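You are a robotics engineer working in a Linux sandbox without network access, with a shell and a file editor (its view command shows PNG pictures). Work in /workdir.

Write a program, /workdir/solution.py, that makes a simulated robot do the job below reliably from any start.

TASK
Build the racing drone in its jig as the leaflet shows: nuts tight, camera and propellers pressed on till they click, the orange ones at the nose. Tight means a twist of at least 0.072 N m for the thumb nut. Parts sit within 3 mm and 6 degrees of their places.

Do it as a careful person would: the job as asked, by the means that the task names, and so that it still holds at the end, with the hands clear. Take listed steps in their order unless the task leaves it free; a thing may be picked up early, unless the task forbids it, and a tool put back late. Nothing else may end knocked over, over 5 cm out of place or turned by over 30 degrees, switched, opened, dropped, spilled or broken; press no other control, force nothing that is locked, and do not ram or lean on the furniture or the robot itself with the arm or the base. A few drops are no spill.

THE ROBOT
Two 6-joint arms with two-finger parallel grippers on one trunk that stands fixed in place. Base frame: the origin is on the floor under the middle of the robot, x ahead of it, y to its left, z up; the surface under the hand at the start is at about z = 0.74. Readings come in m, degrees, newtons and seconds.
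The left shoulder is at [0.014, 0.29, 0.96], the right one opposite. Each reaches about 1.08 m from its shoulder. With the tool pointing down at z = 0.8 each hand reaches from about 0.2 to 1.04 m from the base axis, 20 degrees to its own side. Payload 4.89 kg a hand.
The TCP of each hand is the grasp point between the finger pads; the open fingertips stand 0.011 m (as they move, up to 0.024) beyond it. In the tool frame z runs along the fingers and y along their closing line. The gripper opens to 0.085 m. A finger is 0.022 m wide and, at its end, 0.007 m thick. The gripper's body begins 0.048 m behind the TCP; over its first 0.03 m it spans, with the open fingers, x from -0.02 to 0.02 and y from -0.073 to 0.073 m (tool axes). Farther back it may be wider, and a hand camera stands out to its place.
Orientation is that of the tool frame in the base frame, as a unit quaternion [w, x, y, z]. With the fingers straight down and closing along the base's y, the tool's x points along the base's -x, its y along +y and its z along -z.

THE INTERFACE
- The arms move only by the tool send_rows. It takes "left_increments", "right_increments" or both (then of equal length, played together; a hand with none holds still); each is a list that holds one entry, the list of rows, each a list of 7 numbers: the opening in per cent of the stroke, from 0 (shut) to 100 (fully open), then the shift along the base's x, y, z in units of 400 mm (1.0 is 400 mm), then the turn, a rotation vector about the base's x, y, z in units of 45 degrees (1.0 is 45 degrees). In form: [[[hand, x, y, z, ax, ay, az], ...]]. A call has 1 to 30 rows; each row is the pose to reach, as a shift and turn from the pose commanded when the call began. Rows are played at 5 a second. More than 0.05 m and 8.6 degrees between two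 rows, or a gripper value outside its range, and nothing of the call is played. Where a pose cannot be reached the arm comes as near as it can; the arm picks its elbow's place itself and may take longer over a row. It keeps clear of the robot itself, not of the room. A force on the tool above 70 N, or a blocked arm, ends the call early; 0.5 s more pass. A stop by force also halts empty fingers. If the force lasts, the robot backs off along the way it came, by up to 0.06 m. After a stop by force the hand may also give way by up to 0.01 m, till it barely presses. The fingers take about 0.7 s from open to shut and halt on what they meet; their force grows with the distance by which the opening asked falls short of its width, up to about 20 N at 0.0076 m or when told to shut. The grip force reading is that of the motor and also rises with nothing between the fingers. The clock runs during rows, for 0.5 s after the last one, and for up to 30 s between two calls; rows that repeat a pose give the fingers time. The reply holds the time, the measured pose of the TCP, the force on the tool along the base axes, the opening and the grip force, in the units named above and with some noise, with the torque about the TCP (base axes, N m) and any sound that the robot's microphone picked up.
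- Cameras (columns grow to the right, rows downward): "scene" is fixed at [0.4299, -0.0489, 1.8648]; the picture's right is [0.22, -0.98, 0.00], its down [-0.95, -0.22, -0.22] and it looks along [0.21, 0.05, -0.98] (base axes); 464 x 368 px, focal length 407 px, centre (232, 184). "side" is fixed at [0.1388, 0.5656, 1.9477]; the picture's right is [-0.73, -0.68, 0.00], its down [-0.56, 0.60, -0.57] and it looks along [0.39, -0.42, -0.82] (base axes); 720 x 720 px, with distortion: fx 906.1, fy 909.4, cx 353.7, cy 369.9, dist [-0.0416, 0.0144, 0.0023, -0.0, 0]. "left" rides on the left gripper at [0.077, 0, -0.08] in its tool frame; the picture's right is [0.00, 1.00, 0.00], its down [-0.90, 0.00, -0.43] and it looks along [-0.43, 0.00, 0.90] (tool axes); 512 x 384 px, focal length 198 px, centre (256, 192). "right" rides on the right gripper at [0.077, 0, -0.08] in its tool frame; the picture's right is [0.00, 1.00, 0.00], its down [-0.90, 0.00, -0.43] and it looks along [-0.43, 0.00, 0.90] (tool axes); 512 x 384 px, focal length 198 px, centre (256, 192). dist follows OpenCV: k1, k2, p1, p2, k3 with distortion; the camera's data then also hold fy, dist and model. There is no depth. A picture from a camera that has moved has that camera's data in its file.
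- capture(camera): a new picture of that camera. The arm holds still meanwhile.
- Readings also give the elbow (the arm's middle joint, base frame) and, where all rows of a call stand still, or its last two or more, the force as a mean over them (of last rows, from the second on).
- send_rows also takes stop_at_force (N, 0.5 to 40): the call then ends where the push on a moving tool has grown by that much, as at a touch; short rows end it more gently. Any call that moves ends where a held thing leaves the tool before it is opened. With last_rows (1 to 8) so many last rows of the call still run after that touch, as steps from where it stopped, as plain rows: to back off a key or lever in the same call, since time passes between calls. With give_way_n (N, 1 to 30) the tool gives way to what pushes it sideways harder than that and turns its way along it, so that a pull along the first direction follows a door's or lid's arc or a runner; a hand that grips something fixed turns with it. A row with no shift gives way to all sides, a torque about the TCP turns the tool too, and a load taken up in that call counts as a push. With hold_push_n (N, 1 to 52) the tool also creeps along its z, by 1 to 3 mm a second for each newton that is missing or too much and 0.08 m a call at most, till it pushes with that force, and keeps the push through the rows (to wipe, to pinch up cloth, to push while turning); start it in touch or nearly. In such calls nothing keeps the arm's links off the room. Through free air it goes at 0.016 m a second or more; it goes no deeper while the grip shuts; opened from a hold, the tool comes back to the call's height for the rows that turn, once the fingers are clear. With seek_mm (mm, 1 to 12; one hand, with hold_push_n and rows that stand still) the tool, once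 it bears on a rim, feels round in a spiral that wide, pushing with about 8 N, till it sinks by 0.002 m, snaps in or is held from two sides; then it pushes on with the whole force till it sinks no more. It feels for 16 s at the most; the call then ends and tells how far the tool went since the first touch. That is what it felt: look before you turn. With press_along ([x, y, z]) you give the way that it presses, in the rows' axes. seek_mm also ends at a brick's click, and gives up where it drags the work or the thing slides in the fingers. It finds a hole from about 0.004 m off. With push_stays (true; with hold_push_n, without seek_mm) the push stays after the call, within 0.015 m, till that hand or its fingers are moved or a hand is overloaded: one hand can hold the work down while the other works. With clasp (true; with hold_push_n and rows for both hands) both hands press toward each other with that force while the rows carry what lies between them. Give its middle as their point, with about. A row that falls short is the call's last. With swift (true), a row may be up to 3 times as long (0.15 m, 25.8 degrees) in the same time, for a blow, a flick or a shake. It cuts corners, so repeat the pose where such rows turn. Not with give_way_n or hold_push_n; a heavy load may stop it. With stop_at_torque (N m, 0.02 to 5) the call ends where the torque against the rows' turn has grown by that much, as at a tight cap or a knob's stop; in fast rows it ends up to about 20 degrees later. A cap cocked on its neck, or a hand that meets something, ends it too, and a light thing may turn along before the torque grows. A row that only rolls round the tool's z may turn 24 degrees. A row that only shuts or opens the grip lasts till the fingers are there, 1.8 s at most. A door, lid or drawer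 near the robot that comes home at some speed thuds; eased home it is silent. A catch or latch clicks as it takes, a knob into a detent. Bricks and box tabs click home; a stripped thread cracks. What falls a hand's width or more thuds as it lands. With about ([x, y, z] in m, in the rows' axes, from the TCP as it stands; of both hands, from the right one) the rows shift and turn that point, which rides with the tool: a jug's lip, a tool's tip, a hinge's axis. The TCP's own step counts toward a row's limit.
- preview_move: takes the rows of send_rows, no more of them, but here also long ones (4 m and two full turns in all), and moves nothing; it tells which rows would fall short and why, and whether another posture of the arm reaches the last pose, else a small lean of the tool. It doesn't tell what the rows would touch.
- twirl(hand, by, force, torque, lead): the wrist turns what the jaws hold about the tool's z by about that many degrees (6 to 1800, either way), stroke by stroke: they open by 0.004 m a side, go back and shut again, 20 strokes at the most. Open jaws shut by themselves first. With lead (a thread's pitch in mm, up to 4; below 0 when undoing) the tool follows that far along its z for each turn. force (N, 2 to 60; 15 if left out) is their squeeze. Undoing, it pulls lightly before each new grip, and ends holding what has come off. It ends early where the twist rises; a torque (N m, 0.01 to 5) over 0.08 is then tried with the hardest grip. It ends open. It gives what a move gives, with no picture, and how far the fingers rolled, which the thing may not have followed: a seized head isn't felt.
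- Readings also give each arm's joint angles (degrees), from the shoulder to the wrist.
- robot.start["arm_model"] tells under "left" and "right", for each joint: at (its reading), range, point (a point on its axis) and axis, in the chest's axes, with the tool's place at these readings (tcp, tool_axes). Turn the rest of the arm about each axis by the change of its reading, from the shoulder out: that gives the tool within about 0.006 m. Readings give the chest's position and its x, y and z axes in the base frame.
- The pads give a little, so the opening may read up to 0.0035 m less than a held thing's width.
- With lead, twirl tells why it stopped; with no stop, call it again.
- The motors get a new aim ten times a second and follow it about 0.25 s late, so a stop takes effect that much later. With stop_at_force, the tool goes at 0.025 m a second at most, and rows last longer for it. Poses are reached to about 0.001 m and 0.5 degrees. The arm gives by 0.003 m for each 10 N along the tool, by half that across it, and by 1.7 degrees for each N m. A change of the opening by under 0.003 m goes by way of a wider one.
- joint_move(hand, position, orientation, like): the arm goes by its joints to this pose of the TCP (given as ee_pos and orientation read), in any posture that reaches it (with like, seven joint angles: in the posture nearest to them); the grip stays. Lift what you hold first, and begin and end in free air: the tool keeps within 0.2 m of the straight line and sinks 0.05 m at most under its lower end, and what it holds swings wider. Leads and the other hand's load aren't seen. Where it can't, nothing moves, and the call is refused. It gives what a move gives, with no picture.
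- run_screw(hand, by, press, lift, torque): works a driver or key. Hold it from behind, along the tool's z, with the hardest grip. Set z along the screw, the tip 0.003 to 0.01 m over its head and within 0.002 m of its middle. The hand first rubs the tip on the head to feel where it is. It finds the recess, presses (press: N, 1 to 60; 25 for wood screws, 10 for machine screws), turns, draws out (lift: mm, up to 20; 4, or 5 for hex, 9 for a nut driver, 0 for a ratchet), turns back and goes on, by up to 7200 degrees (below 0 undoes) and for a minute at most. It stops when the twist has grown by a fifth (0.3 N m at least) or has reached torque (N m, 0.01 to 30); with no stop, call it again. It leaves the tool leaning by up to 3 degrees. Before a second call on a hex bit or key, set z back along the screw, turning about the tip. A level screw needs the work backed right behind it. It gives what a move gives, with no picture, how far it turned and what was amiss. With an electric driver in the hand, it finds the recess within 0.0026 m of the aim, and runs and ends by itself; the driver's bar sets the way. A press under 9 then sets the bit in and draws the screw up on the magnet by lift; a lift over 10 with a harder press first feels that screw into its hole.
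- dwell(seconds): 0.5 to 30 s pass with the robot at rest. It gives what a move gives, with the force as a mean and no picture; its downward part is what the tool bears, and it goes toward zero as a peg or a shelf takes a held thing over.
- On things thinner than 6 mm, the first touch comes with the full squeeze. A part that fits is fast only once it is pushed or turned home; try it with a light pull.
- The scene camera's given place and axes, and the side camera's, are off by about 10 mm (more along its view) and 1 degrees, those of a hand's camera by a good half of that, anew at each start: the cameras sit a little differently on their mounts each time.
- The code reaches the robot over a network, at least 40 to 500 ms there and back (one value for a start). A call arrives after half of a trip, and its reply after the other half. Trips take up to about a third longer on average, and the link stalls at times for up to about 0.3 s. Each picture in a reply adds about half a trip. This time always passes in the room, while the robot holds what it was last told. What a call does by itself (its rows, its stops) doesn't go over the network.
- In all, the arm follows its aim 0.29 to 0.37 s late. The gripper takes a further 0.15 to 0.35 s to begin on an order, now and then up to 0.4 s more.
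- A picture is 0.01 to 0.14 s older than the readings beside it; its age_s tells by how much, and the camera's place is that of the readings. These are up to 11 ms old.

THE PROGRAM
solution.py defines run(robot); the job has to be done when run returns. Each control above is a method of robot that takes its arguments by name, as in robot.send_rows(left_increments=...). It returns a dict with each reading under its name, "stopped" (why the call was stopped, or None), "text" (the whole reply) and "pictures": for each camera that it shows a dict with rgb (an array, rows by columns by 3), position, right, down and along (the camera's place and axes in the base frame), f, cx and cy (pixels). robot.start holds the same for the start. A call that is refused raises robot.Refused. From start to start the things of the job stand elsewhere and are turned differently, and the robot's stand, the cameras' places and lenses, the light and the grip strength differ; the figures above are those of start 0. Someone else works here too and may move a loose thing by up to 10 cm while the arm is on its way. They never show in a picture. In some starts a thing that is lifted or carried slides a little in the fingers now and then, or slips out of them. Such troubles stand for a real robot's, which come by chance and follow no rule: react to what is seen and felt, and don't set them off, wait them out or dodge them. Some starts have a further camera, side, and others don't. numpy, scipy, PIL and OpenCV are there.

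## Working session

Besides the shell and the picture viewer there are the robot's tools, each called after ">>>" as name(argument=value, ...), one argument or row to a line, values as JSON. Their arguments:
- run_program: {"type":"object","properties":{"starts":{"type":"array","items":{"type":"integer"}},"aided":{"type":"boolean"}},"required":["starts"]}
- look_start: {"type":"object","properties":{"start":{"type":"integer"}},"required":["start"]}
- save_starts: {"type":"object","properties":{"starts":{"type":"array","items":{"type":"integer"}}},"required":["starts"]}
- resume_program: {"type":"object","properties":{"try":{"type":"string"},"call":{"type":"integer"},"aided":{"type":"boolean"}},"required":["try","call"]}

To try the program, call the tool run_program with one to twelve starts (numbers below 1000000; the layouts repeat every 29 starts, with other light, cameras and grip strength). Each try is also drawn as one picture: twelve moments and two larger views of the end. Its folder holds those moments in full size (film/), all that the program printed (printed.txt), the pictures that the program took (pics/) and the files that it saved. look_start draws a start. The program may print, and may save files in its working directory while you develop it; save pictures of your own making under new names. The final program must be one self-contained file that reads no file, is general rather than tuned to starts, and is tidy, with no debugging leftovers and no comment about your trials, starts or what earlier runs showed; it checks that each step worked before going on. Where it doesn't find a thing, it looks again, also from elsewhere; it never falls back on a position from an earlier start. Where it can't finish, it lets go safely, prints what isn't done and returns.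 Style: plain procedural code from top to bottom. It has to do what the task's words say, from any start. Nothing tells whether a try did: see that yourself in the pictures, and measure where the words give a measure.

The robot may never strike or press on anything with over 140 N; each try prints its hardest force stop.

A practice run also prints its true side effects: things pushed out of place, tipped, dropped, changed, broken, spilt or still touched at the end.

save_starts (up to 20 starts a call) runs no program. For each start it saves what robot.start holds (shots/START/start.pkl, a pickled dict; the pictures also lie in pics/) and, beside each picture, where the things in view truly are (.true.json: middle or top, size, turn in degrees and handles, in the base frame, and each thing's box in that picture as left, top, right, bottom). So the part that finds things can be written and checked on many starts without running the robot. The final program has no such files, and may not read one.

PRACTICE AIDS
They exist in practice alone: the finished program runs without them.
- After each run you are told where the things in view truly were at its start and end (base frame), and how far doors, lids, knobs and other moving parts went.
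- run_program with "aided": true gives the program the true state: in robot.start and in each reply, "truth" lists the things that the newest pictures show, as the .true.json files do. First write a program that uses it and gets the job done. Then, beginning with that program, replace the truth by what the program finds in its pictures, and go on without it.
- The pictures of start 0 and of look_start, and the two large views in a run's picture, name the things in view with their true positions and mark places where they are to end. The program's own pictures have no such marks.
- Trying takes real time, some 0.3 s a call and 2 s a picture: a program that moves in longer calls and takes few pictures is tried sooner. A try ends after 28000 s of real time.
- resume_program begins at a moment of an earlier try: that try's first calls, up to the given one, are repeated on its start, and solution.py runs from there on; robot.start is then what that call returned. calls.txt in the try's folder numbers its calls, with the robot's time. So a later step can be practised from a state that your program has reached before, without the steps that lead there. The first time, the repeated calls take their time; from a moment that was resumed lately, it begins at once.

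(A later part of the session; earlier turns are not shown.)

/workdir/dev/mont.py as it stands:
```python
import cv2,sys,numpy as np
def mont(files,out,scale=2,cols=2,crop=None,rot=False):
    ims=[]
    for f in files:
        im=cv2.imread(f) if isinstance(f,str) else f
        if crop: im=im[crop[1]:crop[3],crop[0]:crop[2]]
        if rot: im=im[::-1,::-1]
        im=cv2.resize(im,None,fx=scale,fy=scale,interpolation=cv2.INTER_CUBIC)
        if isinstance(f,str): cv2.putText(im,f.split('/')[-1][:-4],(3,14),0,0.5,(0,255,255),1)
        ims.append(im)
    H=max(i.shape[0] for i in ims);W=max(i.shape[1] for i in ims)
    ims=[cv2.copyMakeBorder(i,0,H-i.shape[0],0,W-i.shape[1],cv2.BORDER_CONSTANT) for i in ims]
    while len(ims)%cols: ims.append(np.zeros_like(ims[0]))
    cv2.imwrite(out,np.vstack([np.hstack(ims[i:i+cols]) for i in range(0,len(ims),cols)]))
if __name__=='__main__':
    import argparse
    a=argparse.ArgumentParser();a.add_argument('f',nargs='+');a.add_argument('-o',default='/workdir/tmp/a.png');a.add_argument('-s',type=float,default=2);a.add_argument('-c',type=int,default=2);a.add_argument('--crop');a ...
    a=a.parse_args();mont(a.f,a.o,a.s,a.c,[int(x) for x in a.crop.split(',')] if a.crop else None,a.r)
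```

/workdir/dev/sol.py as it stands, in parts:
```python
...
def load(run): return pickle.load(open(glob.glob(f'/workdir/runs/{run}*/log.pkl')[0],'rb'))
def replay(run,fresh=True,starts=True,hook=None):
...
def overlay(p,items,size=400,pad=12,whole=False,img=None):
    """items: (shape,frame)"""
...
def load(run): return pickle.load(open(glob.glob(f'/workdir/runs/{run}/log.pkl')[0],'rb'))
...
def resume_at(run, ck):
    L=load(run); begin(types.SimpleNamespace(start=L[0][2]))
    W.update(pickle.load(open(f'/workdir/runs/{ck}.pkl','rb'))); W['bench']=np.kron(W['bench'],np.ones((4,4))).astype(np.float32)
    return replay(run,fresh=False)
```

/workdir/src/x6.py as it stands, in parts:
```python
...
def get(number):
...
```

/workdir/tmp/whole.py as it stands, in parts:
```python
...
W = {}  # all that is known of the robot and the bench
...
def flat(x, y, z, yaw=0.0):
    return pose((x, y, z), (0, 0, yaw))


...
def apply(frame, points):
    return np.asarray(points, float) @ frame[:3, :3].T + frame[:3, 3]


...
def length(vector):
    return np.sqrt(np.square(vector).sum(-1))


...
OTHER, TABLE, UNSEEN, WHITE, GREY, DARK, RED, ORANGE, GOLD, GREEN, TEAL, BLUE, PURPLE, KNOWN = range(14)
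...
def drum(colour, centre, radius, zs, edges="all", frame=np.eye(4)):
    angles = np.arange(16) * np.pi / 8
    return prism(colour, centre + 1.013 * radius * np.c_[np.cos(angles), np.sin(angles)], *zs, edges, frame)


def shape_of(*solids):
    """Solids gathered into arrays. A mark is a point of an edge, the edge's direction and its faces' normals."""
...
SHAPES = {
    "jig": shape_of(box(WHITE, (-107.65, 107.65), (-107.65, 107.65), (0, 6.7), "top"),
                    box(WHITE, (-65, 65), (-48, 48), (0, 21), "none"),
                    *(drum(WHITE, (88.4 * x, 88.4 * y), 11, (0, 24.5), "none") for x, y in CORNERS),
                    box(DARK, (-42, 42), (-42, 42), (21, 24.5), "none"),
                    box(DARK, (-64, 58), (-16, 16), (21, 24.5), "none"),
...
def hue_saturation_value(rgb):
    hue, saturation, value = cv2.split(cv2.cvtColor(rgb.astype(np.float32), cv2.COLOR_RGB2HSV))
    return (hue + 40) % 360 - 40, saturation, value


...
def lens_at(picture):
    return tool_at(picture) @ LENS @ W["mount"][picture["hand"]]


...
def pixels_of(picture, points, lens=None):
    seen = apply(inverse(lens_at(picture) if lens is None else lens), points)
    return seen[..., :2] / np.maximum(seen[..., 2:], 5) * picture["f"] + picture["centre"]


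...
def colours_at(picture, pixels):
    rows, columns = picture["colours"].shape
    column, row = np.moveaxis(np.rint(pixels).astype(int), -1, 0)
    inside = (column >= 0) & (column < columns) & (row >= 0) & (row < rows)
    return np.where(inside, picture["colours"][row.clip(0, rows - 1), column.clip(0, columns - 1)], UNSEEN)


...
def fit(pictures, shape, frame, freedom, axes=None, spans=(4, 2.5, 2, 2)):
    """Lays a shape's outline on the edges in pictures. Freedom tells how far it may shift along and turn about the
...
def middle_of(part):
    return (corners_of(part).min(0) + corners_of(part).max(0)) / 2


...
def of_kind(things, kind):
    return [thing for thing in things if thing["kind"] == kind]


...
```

View /workdir/tmp/a.png

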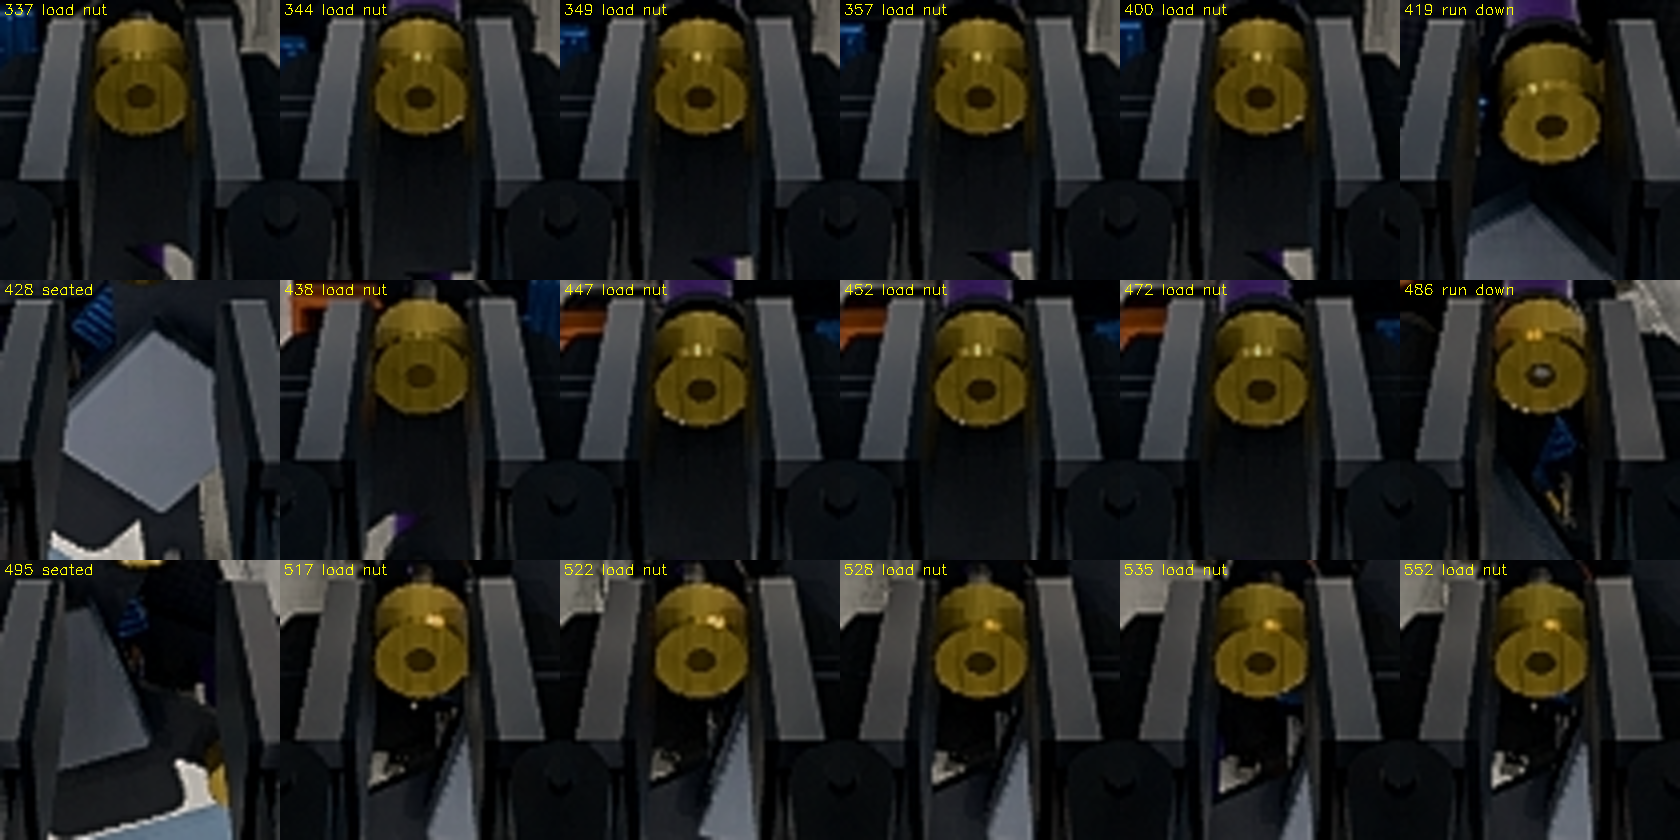

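```bash
cd /workdir; tail -8 runs/012_start0/out.txt | cut -c1-200; grep -m1 "it sank" runs/012_start0/out.txt | cut -c100-700; grep -n "#407" runs/012_start0/out.txt | cut -c100-700;  sed -n '/built 5/,/built 6/p' runs/011_start0/out.txt | cut -c1-180
```

```text
  #666 t=1404.5 r=6   push 4 h 9.1 side [1.19 1.59]: err [0. 0. 0.] F [ 0.5 -0.6  2.5] T [-0.03, -0.02, 0.02] gap 15.1
  #667 t=1406.3 r=6   push 6 h 9.0 side [1.49 1.79]: err [0. 0. 0.] F [-0.6  0.4  6.2] T [0.02, 0.04, -0.02] gap 15.1
  #668 t=1408.1 r=7   push 9 h 8.9 side [1.79 1.69]: err [0. 0. 0.] F [ 0.4 -0.7  8.1] T [-0.03, 0.05, -0.03] gap 15.1
  #669 t=1409.9 r=7   push 12 h 8.9 side [2.49 1.79]: err [0. 0. 0.] F [-0.4 -0.4 11.2] T [0.01, 0.1, 0.0] gap 15.1
  #670 t=1411.7 r=7   push 16 h 7.5 side [3.19 0.89]: err [0. 0. 0.] F [ 2.  -1.3 15.1] T [-0.06, 0.01, 0.03] gap 15.1
  #671 t=1413.5 r=6   push 20 h 0.2 side [0.59 1.59]: err [0. 0. 0.] F [-4.2 -1.   9.7] T [-0.02, 0.1, 0.02] gap 15.0
  #672 t=1415.7 r=8   pulled h 0.6 side [0.69 1.69]: err [ 0.1  0.1 -3.6] F [-2.9 -1.7  0.3] T [-0.04, 0.02, 0.01] gap 14.8
  #673 t=1417.2 r=6   crept h -0.3 side [0.59 1.69]: err [0. 0. 0.] F [-0.9 -0.3  0.8] T [-0.03, 0.01, 0.0] gap 14.8 stopped in row 4 (right hand): FORCE
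0.0] gap 14.1 the right tool went since the first touch: [-0.0012, -0.0001, -0.0009] stopped in row 3 (right hand): it sank and bears again, or is held from two sides; the commanded pose is now the measured one
, 0.02, 0.01] gap 13.8 the right tool went since the first touch: [-0.0016, 0.0012, -0.0006]
CHECKPOINT 166 built 5 cpu 19
MOVE flight controller left final 11 [748.67 289.95 740.     8.21] tool 8.205498001407667 [ 0. -0.] -> [766.86 -29.96 778.5   -0.2 ] -0.19979512934973956 [-0. -0.]
  examine flight controller [0.65 0.41 0.44 0.42] [749.1  290.29 740.     8.14] 0.65 moved [0.43 0.33 0.  ]
  examine flight controller [0.67 0.5  0.5  0.51] [749.25 290.21 740.     8.33] 0.68 moved [ 0.15 -0.07  0.  ]
  #172 t=302.9 at grip: err [0.65 0.09 0.21] F [ 0.1  0.  -0.9] gap 47.4
  #173 t=304.9 shut: err [0.65 0.09 0.31] F [1.  0.7 0.2] gap 37.7
  load [ 0.03  0.08 -0.  ] [-0. -0.  0.] 0.92 0.57
  load [ 0.1   0.08 -0.05] [ 0.03  0.34 -0.  ] 0.92 0.56
  #177 t=311.3 hover: err [ 0.38 -0.53  0.3 ] F [-0.3 -0.5 -0.4] gap 37.7
  load [-0.01  0.08 -0.  ] [-0.  0.  0.] 0.75 0.35
  load [-0.12  0.08  0.11] [ 0.01 -0.16 -0.01] 0.73 0.35
  #183 t=319.6 settled: err [-0.42 -0.33  0.1 ] F [-0.6  0.2  0.7] gap 37.7
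  #184 t=321.8 touch 1.4 side [ 0.48 -0.63]: err [0. 0. 0.] F [-0.2  1.1  0.8] gap 37.7 stopped in row 8 (left hand): the force on the tool changed by as much as was asked; the com
  seated [ 1.21 -0.22  0.    0.11] 1.0 -0.06
CHECKPOINT 187 built 6 cpu 20
```

View /workdir/runs/012_start0/film.png

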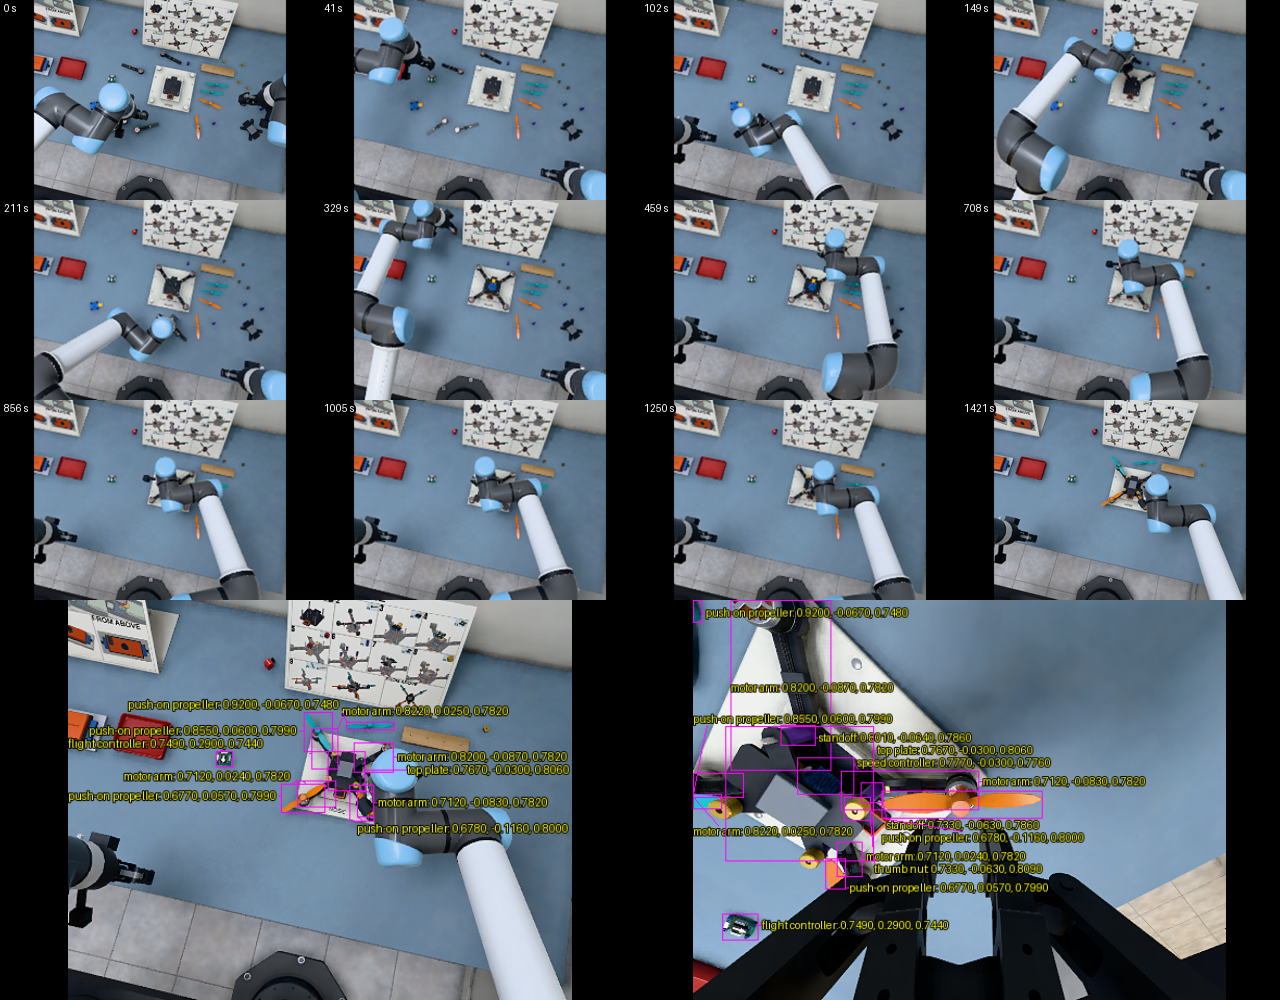

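```bash
cd /workdir; python3 - <<'E'
import sys; sys.path.insert(0,'dev')
from sol import *
L=load('012_start0')
seen=set()
for n,kw,r in L:
    if n in('tag',): continue
    k=(n,tuple(k for k in r.keys() if not k.startswith(('left_','right_','chest'))))
    if k not in seen: seen.add(k); print(k, r.get('stopped'), r.get('heard'))
for n,kw,r in L:
    if n=='capture': print(r['text']); break
import collections
print(collections.Counter(r.get('stopped') for n,kw,r in L if n!='tag'))
E
grep -h "seated\|^MOVE.*final" runs/011_start[04]/out.txt | awk '/^MOVE/{k=$2" "$3} /seated/{print k,$0}' | cut -c1-90 | grep -v "nut\|prop\|stand"; sed -n '1,/built 6/p' runs/011_start4/out.txt | grep "load\|MOVE" | cut -c1-90
```

```text
('start', ('stopped', 'text', 'clock', 'taken', 'pictures', 'arm_model')) None None
('send_rows', ('stopped', 'text', 'clock', "right joints allow a turn about the tool's z of", 'pictures', 'real')) None None
('capture', ('stopped', 'text', 'taken', 'pictures', 'real')) None None
('send_rows', ('stopped', 'text', 'clock', "right joints allow a turn about the tool's z of", 'stopped in row 15 (right hand)', 'pictures', 'real')) stopped in row 15 (right hand): the force on the tool changed by as much as was asked; the commanded pose now lies on the row's line, as far along as the tool got None
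('send_rows', ('stopped', 'text', 'clock', "right joints allow a turn about the tool's z of", 'stopped in row 5 (right hand)', 'pictures', 'real')) stopped in row 5 (right hand): the force on the tool changed by as much as was asked; the commanded pose now lies on the row's line, as far along as the tool got None
('send_rows', ('stopped', 'text', 'clock', "right joints allow a turn about the tool's z of", 'stopped in row 6 (right hand)', 'pictures', 'real')) stopped in row 6 (right hand): the force on the tool changed by as much as was asked; the commanded pose now lies on the row's line, as far along as the tool got None
('send_rows', ('stopped', 'text', 'clock', "right joints allow a turn about the tool's z of", 'stopped in row 4 (right hand)', 'pictures', 'real')) stopped in row 4 (right hand): the force on the tool changed by as much as was asked; the commanded pose now lies on the row's line, as far along as the tool got None
('send_rows', ('stopped', 'text', 'clock', "right joints allow a turn about the tool's z of", 'the right tool went since the first touch', 'pictures', 'real')) None None
('twirl', ('stopped', 'text', 'clock', 'fingers rolled', 'strokes', 'pictures', 'real')) None None
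('send_rows', ('stopped', 'text', 'clock', "right joints allow a turn about the tool's z of", 'stopped in row 9 (right hand)', 'pictures', 'real')) stopped in row 9 (right hand): the force on the tool changed by as much as was asked; the commanded pose now lies on the row's line, as far along as the tool got None
('send_rows', ('stopped', 'text', 'clock', "right joints allow a turn about the tool's z of", 'the right tool went since the first touch', 'stopped in row 3 (right hand)', 'pictures', 'real')) stopped in row 3 (right hand): it sank and bears again, or is held from two sides; the commanded pose is now the measured one None
('send_rows', ('stopped', 'text', 'clock', "right joints allow a turn about the tool's z of", 'stopped in row 7 (right hand)', 'pictures', 'real')) stopped in row 7 (right hand): the force on the tool changed by as much as was asked; the commanded pose now lies on the row's line, as far along as the tool got None
('send_rows', ('stopped', 'text', 'clock', "right joints allow a turn about the tool's z of", 'stopped in row 27 (right hand)', 'pictures', 'real')) stopped in row 27 (right hand): the torque grew by the amount asked; the commanded pose is now the measured one None
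('send_rows', ('stopped', 'text', 'clock', "right joints allow a turn about the tool's z of", 'stopped in row 3 (right hand)', 'pictures', 'real')) stopped in row 3 (right hand): the torque grew by the amount asked; the commanded pose is now the measured one None
('send_rows', ('stopped', 'text', 'clock', "right joints allow a turn about the tool's z of", 'stopped in row 12 (right hand)', 'pictures', 'real')) stopped in row 12 (right hand): the force on the tool changed by as much as was asked; the commanded pose now lies on the row's line, as far along as the tool got None
('send_rows', ('stopped', 'text', 'clock', "right joints allow a turn about the tool's z of", 'stopped in row 8 (right hand)', 'pictures', 'real')) stopped in row 8 (right hand): the force on the tool changed by as much as was asked; the commanded pose now lies on the row's line, as far along as the tool got None
('send_rows', ('stopped', 'text', 'clock', "right joints allow a turn about the tool's z of", 'stopped in row 13 (right hand)', 'pictures', 'real')) stopped in row 13 (right hand): the force on the tool changed by as much as was asked; the commanded pose now lies on the row's line, as far along as the tool got None
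('send_rows', ('stopped', 'text', 'clock', "right joints allow a turn about the tool's z of", 'stopped in row 23 (right hand)', 'pictures', 'real')) stopped in row 23 (right hand): the torque grew by the amount asked; the commanded pose is now the measured one None
('send_rows', ('stopped', 'text', 'clock', "right joints allow a turn about the tool's z of", 'the right tool went since the first touch', 'heard', 'stopped in row 3 (right hand)', 'pictures', 'real')) stopped in row 3 (right hand): it sank and bears again, or is held from two sides; the commanded pose is now the measured one snap
taken
Counter({None: 300, 'stopped in row 3 (right hand): it sank and bears again, or is held from two sides; the commanded pose is now the measured one': 9, "stopped in row 6 (right hand): the force on the tool changed by as much as was asked; the commanded pose now lies on the row's line, as far along as the tool got": 8, "stopped in row 5 (right hand): the force on the tool changed by as much as was asked; the commanded pose now lies on the row's line, as far along as the tool got": 6, "stopped in row 7 (right hand): the force on the tool changed by as much as was asked; the commanded pose now lies on the row's line, as far along as the tool got": 6, 'the twist at the wrist rose to the torque asked for': 6, "stopped in row 4 (right hand): the force on the tool changed by as much as was asked; the commanded pose now lies on the row's line, as far along as the tool got": 3, "stopped in row 8 (right hand): the force on the tool changed by as much as was asked; the commanded pose now lies on the row's line, as far along as the tool got": 3, "stopped in row 9 (right hand): the force on the tool changed by as much as was asked; the commanded pose now lies on the row's line, as far along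 as the tool got": 2, 'stopped in row 3 (right hand): the torque grew by the amount asked; the commanded pose is now the measured one': 2, "stopped in row 13 (right hand): the force on the tool changed by as much as was asked; the commanded pose now lies on the row's line, as far along as the tool got": 2, "stopped in row 15 (right hand): the force on the tool changed by as much as was asked; the commanded pose now lies on the row's line, as far along as the tool got": 1, 'stopped in row 4 (right hand): the torque grew by the amount asked; the commanded pose is now the measured one': 1, 'stopped in row 27 (right hand): the torque grew by the amount asked; the commanded pose is now the measured one': 1, "stopped in row 12 (right hand): the force on the tool changed by as much as was asked; the commanded pose now lies on the row's line, as far along as the tool got": 1, 'stopped in row 23 (right hand): the torque grew by the amount asked; the commanded pose is now the measured one': 1})
arm right   seated [ 0.91  0.93  0.   -0.21] 0.56 0.58
arm left   seated [-0.8  0.1  0.   0. ] 0.47 0.55
arm left   seated [ 0.3  -0.46  0.    0.15] 0.37 0.44
arm right   seated [ 0.03  0.08  0.   -0.15] 0.51 0.47
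speed controller   seated [2.52 0.16 0.   0.75] 0.59 0.44
flight controller   seated [ 1.21 -0.22  0.    0.11] 1.0 -0.06
camera left   seated [-1.52  0.11  0.    0.01] 0.46 0.51
top plate   seated [-0.54 -0.46  0.   -0.31] 0.57 0.44
arm left   seated [ 0.96  0.01  0.   -0.13] 0.6 0.44
arm left   seated [-1.45 -0.17  0.    0.1 ] 0.61 0.52
arm left   seated [ 0.37  0.28  0.   -0.06] 0.49 0.47
arm left   seated [ 0.28  0.34  0.   -0.53] 0.47 0.44
speed controller   seated [ 2.72 -0.51  0.   -0.33] 0.74 0.37
flight controller   seated [-0.03 -2.07  0.   -0.18] 0.89 -0.1
camera left   seated [ 0.13 -0.28  0.   -0.46] 0.42 0.54
top plate   seated [ 1.   -0.1   0.   -0.41] 0.49 0.48
MOVE arm left final 10 [869.74 359.87 740.    32.77] tool 32.76996403138021 [ 0. -0.] -> [
  load [-0.11  0.29  0.  ] [-0. -0.  0.] 0.82 0.75
  load [-0.02  0.23  0.69] [-0.    2.72  0.06] 0.82 0.8
  load [0.35 0.26 0.  ] [-0.  0.  0.] 0.54 0.53
  load [0.44 0.21 0.05] [0.02 3.01 0.15] 0.7 0.53
MOVE arm left final 5 [859.58 -35.66 740.    74.77] tool -105.22809901059898 [-0.  0.] -> 
  load [-0.58  0.06 -0.  ] [-0. -0. -0.] 0.66 0.62
  load [-0.72 -0.03  1.07] [-0.24 -0.99  0.03] 0.7 0.65
  load [0.24 0.12 0.  ] [ 0. -0. -0.] 0.62 0.6
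  load [0.13 0.03 0.22] [-0.17 -0.72  0.16] 0.77 0.63
MOVE arm left final 8 [818.23 140.12 740.    76.17] tool -103.83049149972133 [-0.  0.] -> 
  load [0.13 0.08 0.  ] [-0.  0. -0.] 0.67 0.66
  load [-0.13  0.07  0.3 ] [-0.16 -0.78  0.3 ] 0.81 0.71
  load [-0.26  0.45  0.  ] [-0.  0.  0.] 0.41 0.57
  load [-0.    0.28  0.05] [ 0.28 -0.82  0.35] 0.45 0.62
MOVE arm left final 6 [585.37 227.49 740.   104.33] tool 104.3318397694049 [0. 0.] -> [716
  load [0.05 0.28 0.  ] [-0. -0. -0.] 0.8 0.72
  load [0.2  0.2  0.33] [0.   3.16 0.14] 0.8 0.72
  load [0.   0.29 0.  ] [-0. -0.  0.] 0.61 0.48
  load [0.33 0.2  0.24] [0.   2.81 0.18] 0.75 0.51
MOVE speed controller left final 16 [722.62 388.49 740.    97.49] tool 97.49394397923446 [
  load [-0.92  0.11  0.  ] [0. 0. 0.] 0.71 0.49
  load [-0.04  0.1  -0.76] [ 0.05 -0.59  0.12] 0.81 0.55
  load [-0.12  0.08  0.  ] [-0.  0.  0.] 0.67 0.66
  load [ 0.2   0.06 -0.22] [ 0.01  0.98 -0.05] 0.77 0.68
MOVE flight controller left final 18 [831.28 461.29 740.   134.66] tool 44.65619082312144 
  load [ 0.33  0.12 -0.  ] [ 0. -0. -0.] 0.76 0.57
  load [-0.27  0.11  0.59] [-0.03 -1.01  0.22] 0.78 0.65
  load [0.29 0.12 0.  ] [-0. -0.  0.] 0.88 0.38
  load [0.07 0.12 0.09] [-0.07 -0.89  0.05] 0.88 0.36
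```

```bash
cd /workdir; python3 - <<'E'
import sys; sys.path.insert(0,'dev')
from sol import *
for run,ck,ns in (('011_start4','ck382',(384,386)),('011_start0','ck351',(353,355))):
    P=replay(run); K=pickle.load(open(f'runs/{run}/{ck}.pkl','rb')); W['mount']=K['mount']
    for p in P:
        if p['n'] in ns:
            for t in of_kind(K['loose'],'nut'):
                u,v=np.rint(pixels_of(p,middle_of(t)+(2,4,4.5))).astype(int)
                if 0<=u<512 and 0<=v<384: print(p['n'],p['rgb'][v,u],[round(float(a[v,u]),2) for a in hue_saturation_value(p['rgb'])],p['colours'][v,u])
E
```

```text
384 [204.94 162.63  61.83] [42.26, 0.7, 204.94] 2
384 [138.21 109.95  21.  ] [45.53, 0.85, 138.21] 8
384 [300.26 270.29 220.5 ] [37.46, 0.27, 300.26] 0
384 [290.72 247.38 137.67] [43.01, 0.53, 290.72] 0
386 [0.   1.3  1.32] [180.7, 1.0, 1.32] 2
386 [112.    84.56   3.95] [44.76, 0.96, 112.0] 8
386 [326.32 283.61 214.55] [37.07, 0.34, 326.32] 0
386 [306.96 252.39 119.78] [42.51, 0.61, 306.96] 2
353 [ 3.17  8.12 12.83] [209.26, 0.75, 12.83] 2
353 [264.15 234.5  152.03] [44.13, 0.42, 264.15] 0
353 [169.06 138.06  51.33] [44.2, 0.7, 169.06] 8
355 [ 5.19 11.82 17.22] [206.9, 0.7, 17.22] 2
355 [226.07 189.18  96.61] [42.9, 0.57, 226.07] 8
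355 [93.33 67.99  4.78] [42.82, 0.95, 93.33] 2
```

```bash
cd /workdir; python3 - <<'E'
import sys; sys.path.insert(0,'dev')
from sol import *
P=resume_at('012_start0','011_start0/ck325')
MOTOR=shape_of(*SHAPES['arm']['solids'][3:5])
ims=[]
for yaw in (45,-45,135,-135):
    f=W['jig']@flat(0,0,24.7,yaw)
    for p in P:
        if p['n']+325>586: break
        c=apply(f,(125,0,25)); px=pixels_of(p,c); d=length(c-lens_at(p)[:3,3])
        if (colours_at(p,px+np.array([(0,0),(20,0),(-20,0),(0,20),(0,-20)]))!=UNSEEN).all() and d<260:
            g,_,met=fit([p],MOTOR,f,(3,3,0,0,0,0))
            print(yaw,p['n']+325,round(d),round(np.degrees(np.arccos((lens_at(p)[2,3]-c[2])/d))),(g-f)[:2,3],round(met,2))
            if len(ims)<12 and p['n']%3==0: ims.append(overlay(p,[(MOTOR,g)],260))
mont(ims,'tmp/a.png',1,6)
E
```

```text
45 337 147 23 [-0.28  0.76] 1.0
45 344 145 23 [0.4 2.5] 0.44
45 349 146 23 [0.08 2.86] 0.44
45 357 145 23 [-0.57  2.92] 0.56
45 365 146 23 [-1.9  -0.27] 0.33
45 372 146 23 [1.07 2.31] 0.5
45 378 146 23 [-0.82  0.03] 0.22
45 386 146 23 [-1.46 -0.24] 0.33
45 392 146 23 [-0.39  2.44] 0.56
45 400 145 23 [1.19 1.32] 0.5
45 419 125 8 [ 1.09 -0.28] 0.71
45 428 163 4 [ 0.47 -1.09] 1.0
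45 438 182 42 [-1.61 -0.52] 0.72
45 447 182 43 [1.61 0.33] 0.56
45 452 181 42 [0.68 0.59] 0.17
45 461 182 42 [ 1.5  -0.72] 0.61
45 467 184 43 [-1.82  1.93] 0.67
45 472 182 42 [ 0.43 -1.29] 0.17
-45 428 233 46 [1.21 0.97] 0.94
-45 569 192 51 [-1.74 -1.76] 0.44
135 337 183 42 [1.22 0.84] 0.56
135 344 182 43 [0.17 1.1 ] 0.5
135 349 183 43 [0.77 1.88] 0.61
135 357 182 43 [-0.62  2.26] 0.56
135 365 183 43 [-0.48  3.07] 0.5
135 372 183 43 [0.13 3.63] 0.56
135 378 183 43 [-0.84  0.56] 0.22
135 386 183 43 [2.34 0.38] 0.28
135 392 181 42 [ 1.38 -0.05] 0.28
135 400 182 43 [-0.25  2.01] 0.5
135 419 203 52 [0.33 2.54] 0.56
135 428 243 48 [ 1.48 -0.83] 0.75
135 438 147 23 [-1.14 -0.86] 1.0
135 447 146 23 [ 0.38 -0.41] 0.33
135 452 146 23 [-2.09  1.22] 0.56
135 461 146 23 [-0.01 -1.23] 0.28
135 467 145 22 [-1.57  0.99] 0.44
135 472 147 23 [0.55 1.5 ] 0.5
135 486 123 10 [-1.41 -1.46] 1.0
135 495 163 11 [-1.15 -1.4 ] 1.0
135 509 232 52 [-2.48  0.08] 0.31
135 517 195 46 [-0.51 -1.08] 1.0
135 522 194 46 [-0.82 -1.04] 1.0
135 528 194 47 [-1.62 -2.65] 1.0
135 535 196 47 [-0.01 -1.88] 0.22
135 544 194 47 [-0.44 -2.24] 0.28
135 552 196 46 [-2.59 -2.43] 1.0
135 578 224 44 [-0.9 -1.3] 1.0
-135 486 198 52 [-1.63  1.03] 0.75
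-135 495 219 43 [-1.9   1.46] 0.88
-135 517 141 17 [-1.69  2.57] 0.95
-135 522 141 17 [-1.56  2.39] 0.95
-135 528 139 16 [-0.78  1.35] 0.95
-135 535 140 16 [-0.62  0.44] 0.95
-135 544 139 17 [-0.88  0.24] 0.9
-135 552 140 16 [-1.1   1.16] 0.95
-135 569 125 14 [0.89 1.08] 1.0
-135 578 162 8 [-1.13  1.9 ] 1.0
-135 580 240 56 [ 0.36 -1.56] 0.56
-135 582 215 69 [ 0.54 -1.28] 0.38
```

View /workdir/tmp/a.png

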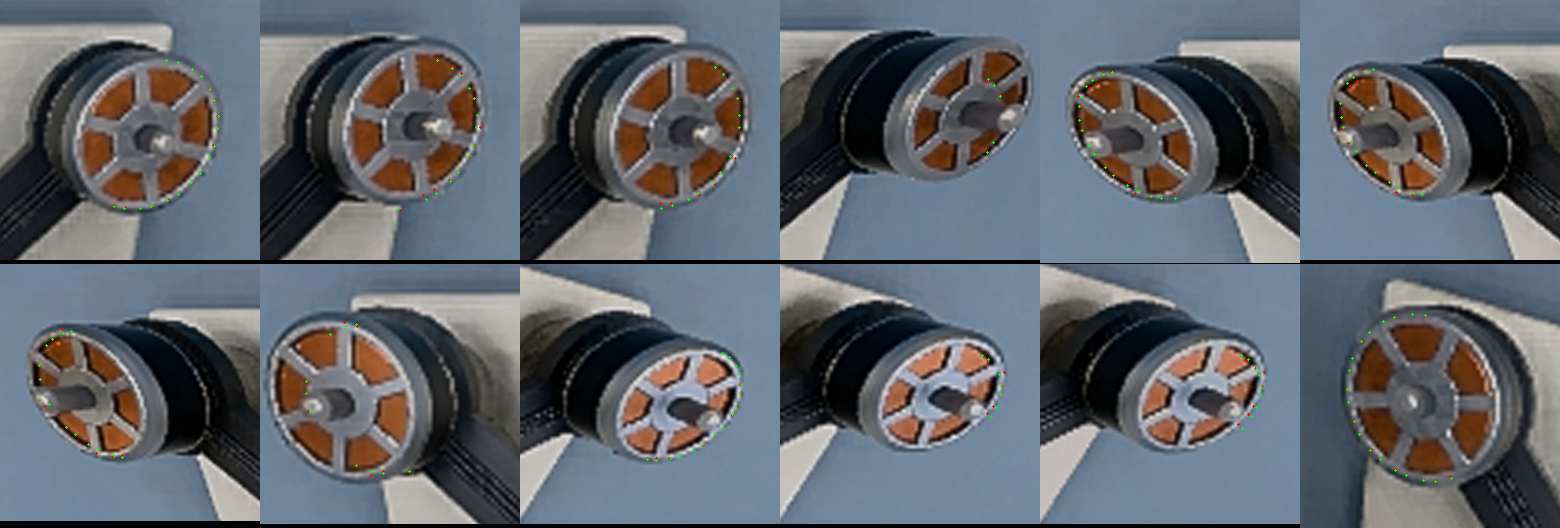

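```bash
cd /workdir; python3 - <<'E'
import sys; sys.path.insert(0,'dev')
from sol import *
P=resume_at('012_start0','011_start0/ck325')
ims=[]
for yaw in (45,-45,135,-135):
    f=W['jig']@flat(0,0,24.7,yaw)
    for p in P:
        n=p['n']+325
        if n>586 or 340<n<420 or 440<n<480: continue
        c=apply(f,(125,0,25)); px=pixels_of(p,c); d=length(c-lens_at(p)[:3,3])
        if (colours_at(p,px+np.array([(0,0),(20,0),(-20,0),(0,20),(0,-20)]))!=UNSEEN).all() and d<200:
            o=[]
            for r in (9.6,10.2,10.8):
                M=shape_of(drum(ORANGE,(125,0),r,(24.8,24.9)))
                g,_,met=fit([p],M,f,(3,3,0,0,0,0),spans=(5,3,2,2)); o+=[(g-f)[:2,3],round(met,2)]
                if r==10.2 and len(ims)<12: ims.append(overlay(p,[(M,g)],260))
            print(yaw,n,round(d),round(np.degrees(np.arccos((lens_at(p)[2,3]-c[2])/d))),*o)
mont(ims,'tmp/a.png',1,6)
E
```

```text
45 337 147 23 [ 0.36 -0.83] 0.39 [-0.99  0.06] 0.39 [-0.5   0.69] 0.61
45 428 163 4 [ 1.93 -1.71] 0.31 [ 1.04 -0.4 ] 0.33 [ 0.59 -1.02] 1.0
45 438 182 42 [0.58 0.53] 0.28 [ 0.89 -0.2 ] 0.39 [ 0.78 -0.95] 0.72
-45 569 192 51 [-0.76  0.87] 0.39 [-0.38  0.29] 0.56 [-0.07 -0.58] 0.83
135 337 183 42 [ 0.05 -0.56] 0.39 [-0.49 -0.11] 0.5 [-1.07  0.95] 0.72
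135 438 147 23 [0.36 0.04] 0.28 [-0.3  -1.38] 0.39 [-0.95 -0.8 ] 0.89
135 486 123 10 [ 0.07 -1.03] 0.28 [-0.57 -1.85] 0.39 [-1.6  -1.29] 0.61
135 495 163 11 [ 0.37 -1.31] 0.33 [-1.17 -2.26] 0.33 [-1.28 -1.43] 0.89
135 517 195 46 [ 0.53 -1.93] 0.5 [-1.05 -1.12] 0.61 [-0.65 -1.38] 0.94
135 522 194 46 [-2.04 -0.46] 0.39 [-1.47 -1.01] 0.61 [-0.95 -1.33] 0.94
135 528 194 47 [-0.42 -2.57] 0.39 [-1.28 -2.84] 0.56 [-1.77 -2.91] 0.89
135 535 196 47 [-1.31 -3.26] 0.39 [-2.06 -3.49] 0.61 [-2.64 -3.5 ] 0.89
135 544 194 47 [-1.01 -0.69] 0.44 [-2.39 -3.42] 0.44 [-2.87 -3.7 ] 0.89
135 552 196 46 [-1.48 -2.26] 0.28 [-3.11 -2.42] 0.56 [-2.74 -2.86] 0.94
-135 486 198 52 [-0.27  2.22] 0.5 [-0.97  2.2 ] 0.56 [-1.61  1.76] 0.83
-135 517 141 17 [-1.79  0.78] 0.28 [-1.83  1.38] 0.22 [-1.89  2.22] 0.44
-135 522 141 17 [-1.6   0.66] 0.28 [-2.14  1.52] 0.28 [-1.74  2.06] 0.5
-135 528 139 16 [1.03 1.07] 0.28 [-1.24  2.31] 0.33 [-1.05  1.  ] 0.56
-135 535 140 16 [1.08 0.21] 0.33 [-1.4  -0.39] 0.39 [-0.93  0.21] 0.56
-135 544 139 17 [0.69 0.95] 0.22 [-0.25  1.16] 0.33 [-1.22  0.06] 0.56
-135 552 140 16 [0.64 0.83] 0.33 [-0.25  1.81] 0.33 [-1.36  0.89] 0.56
-135 569 125 14 [-0.2  -0.16] 0.39 [0.26 0.32] 0.39 [0.86 0.89] 0.83
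-135 578 162 8 [0.4  1.26] 0.28 [-1.11  2.71] 0.39 [-1.09  1.72] 0.83
```

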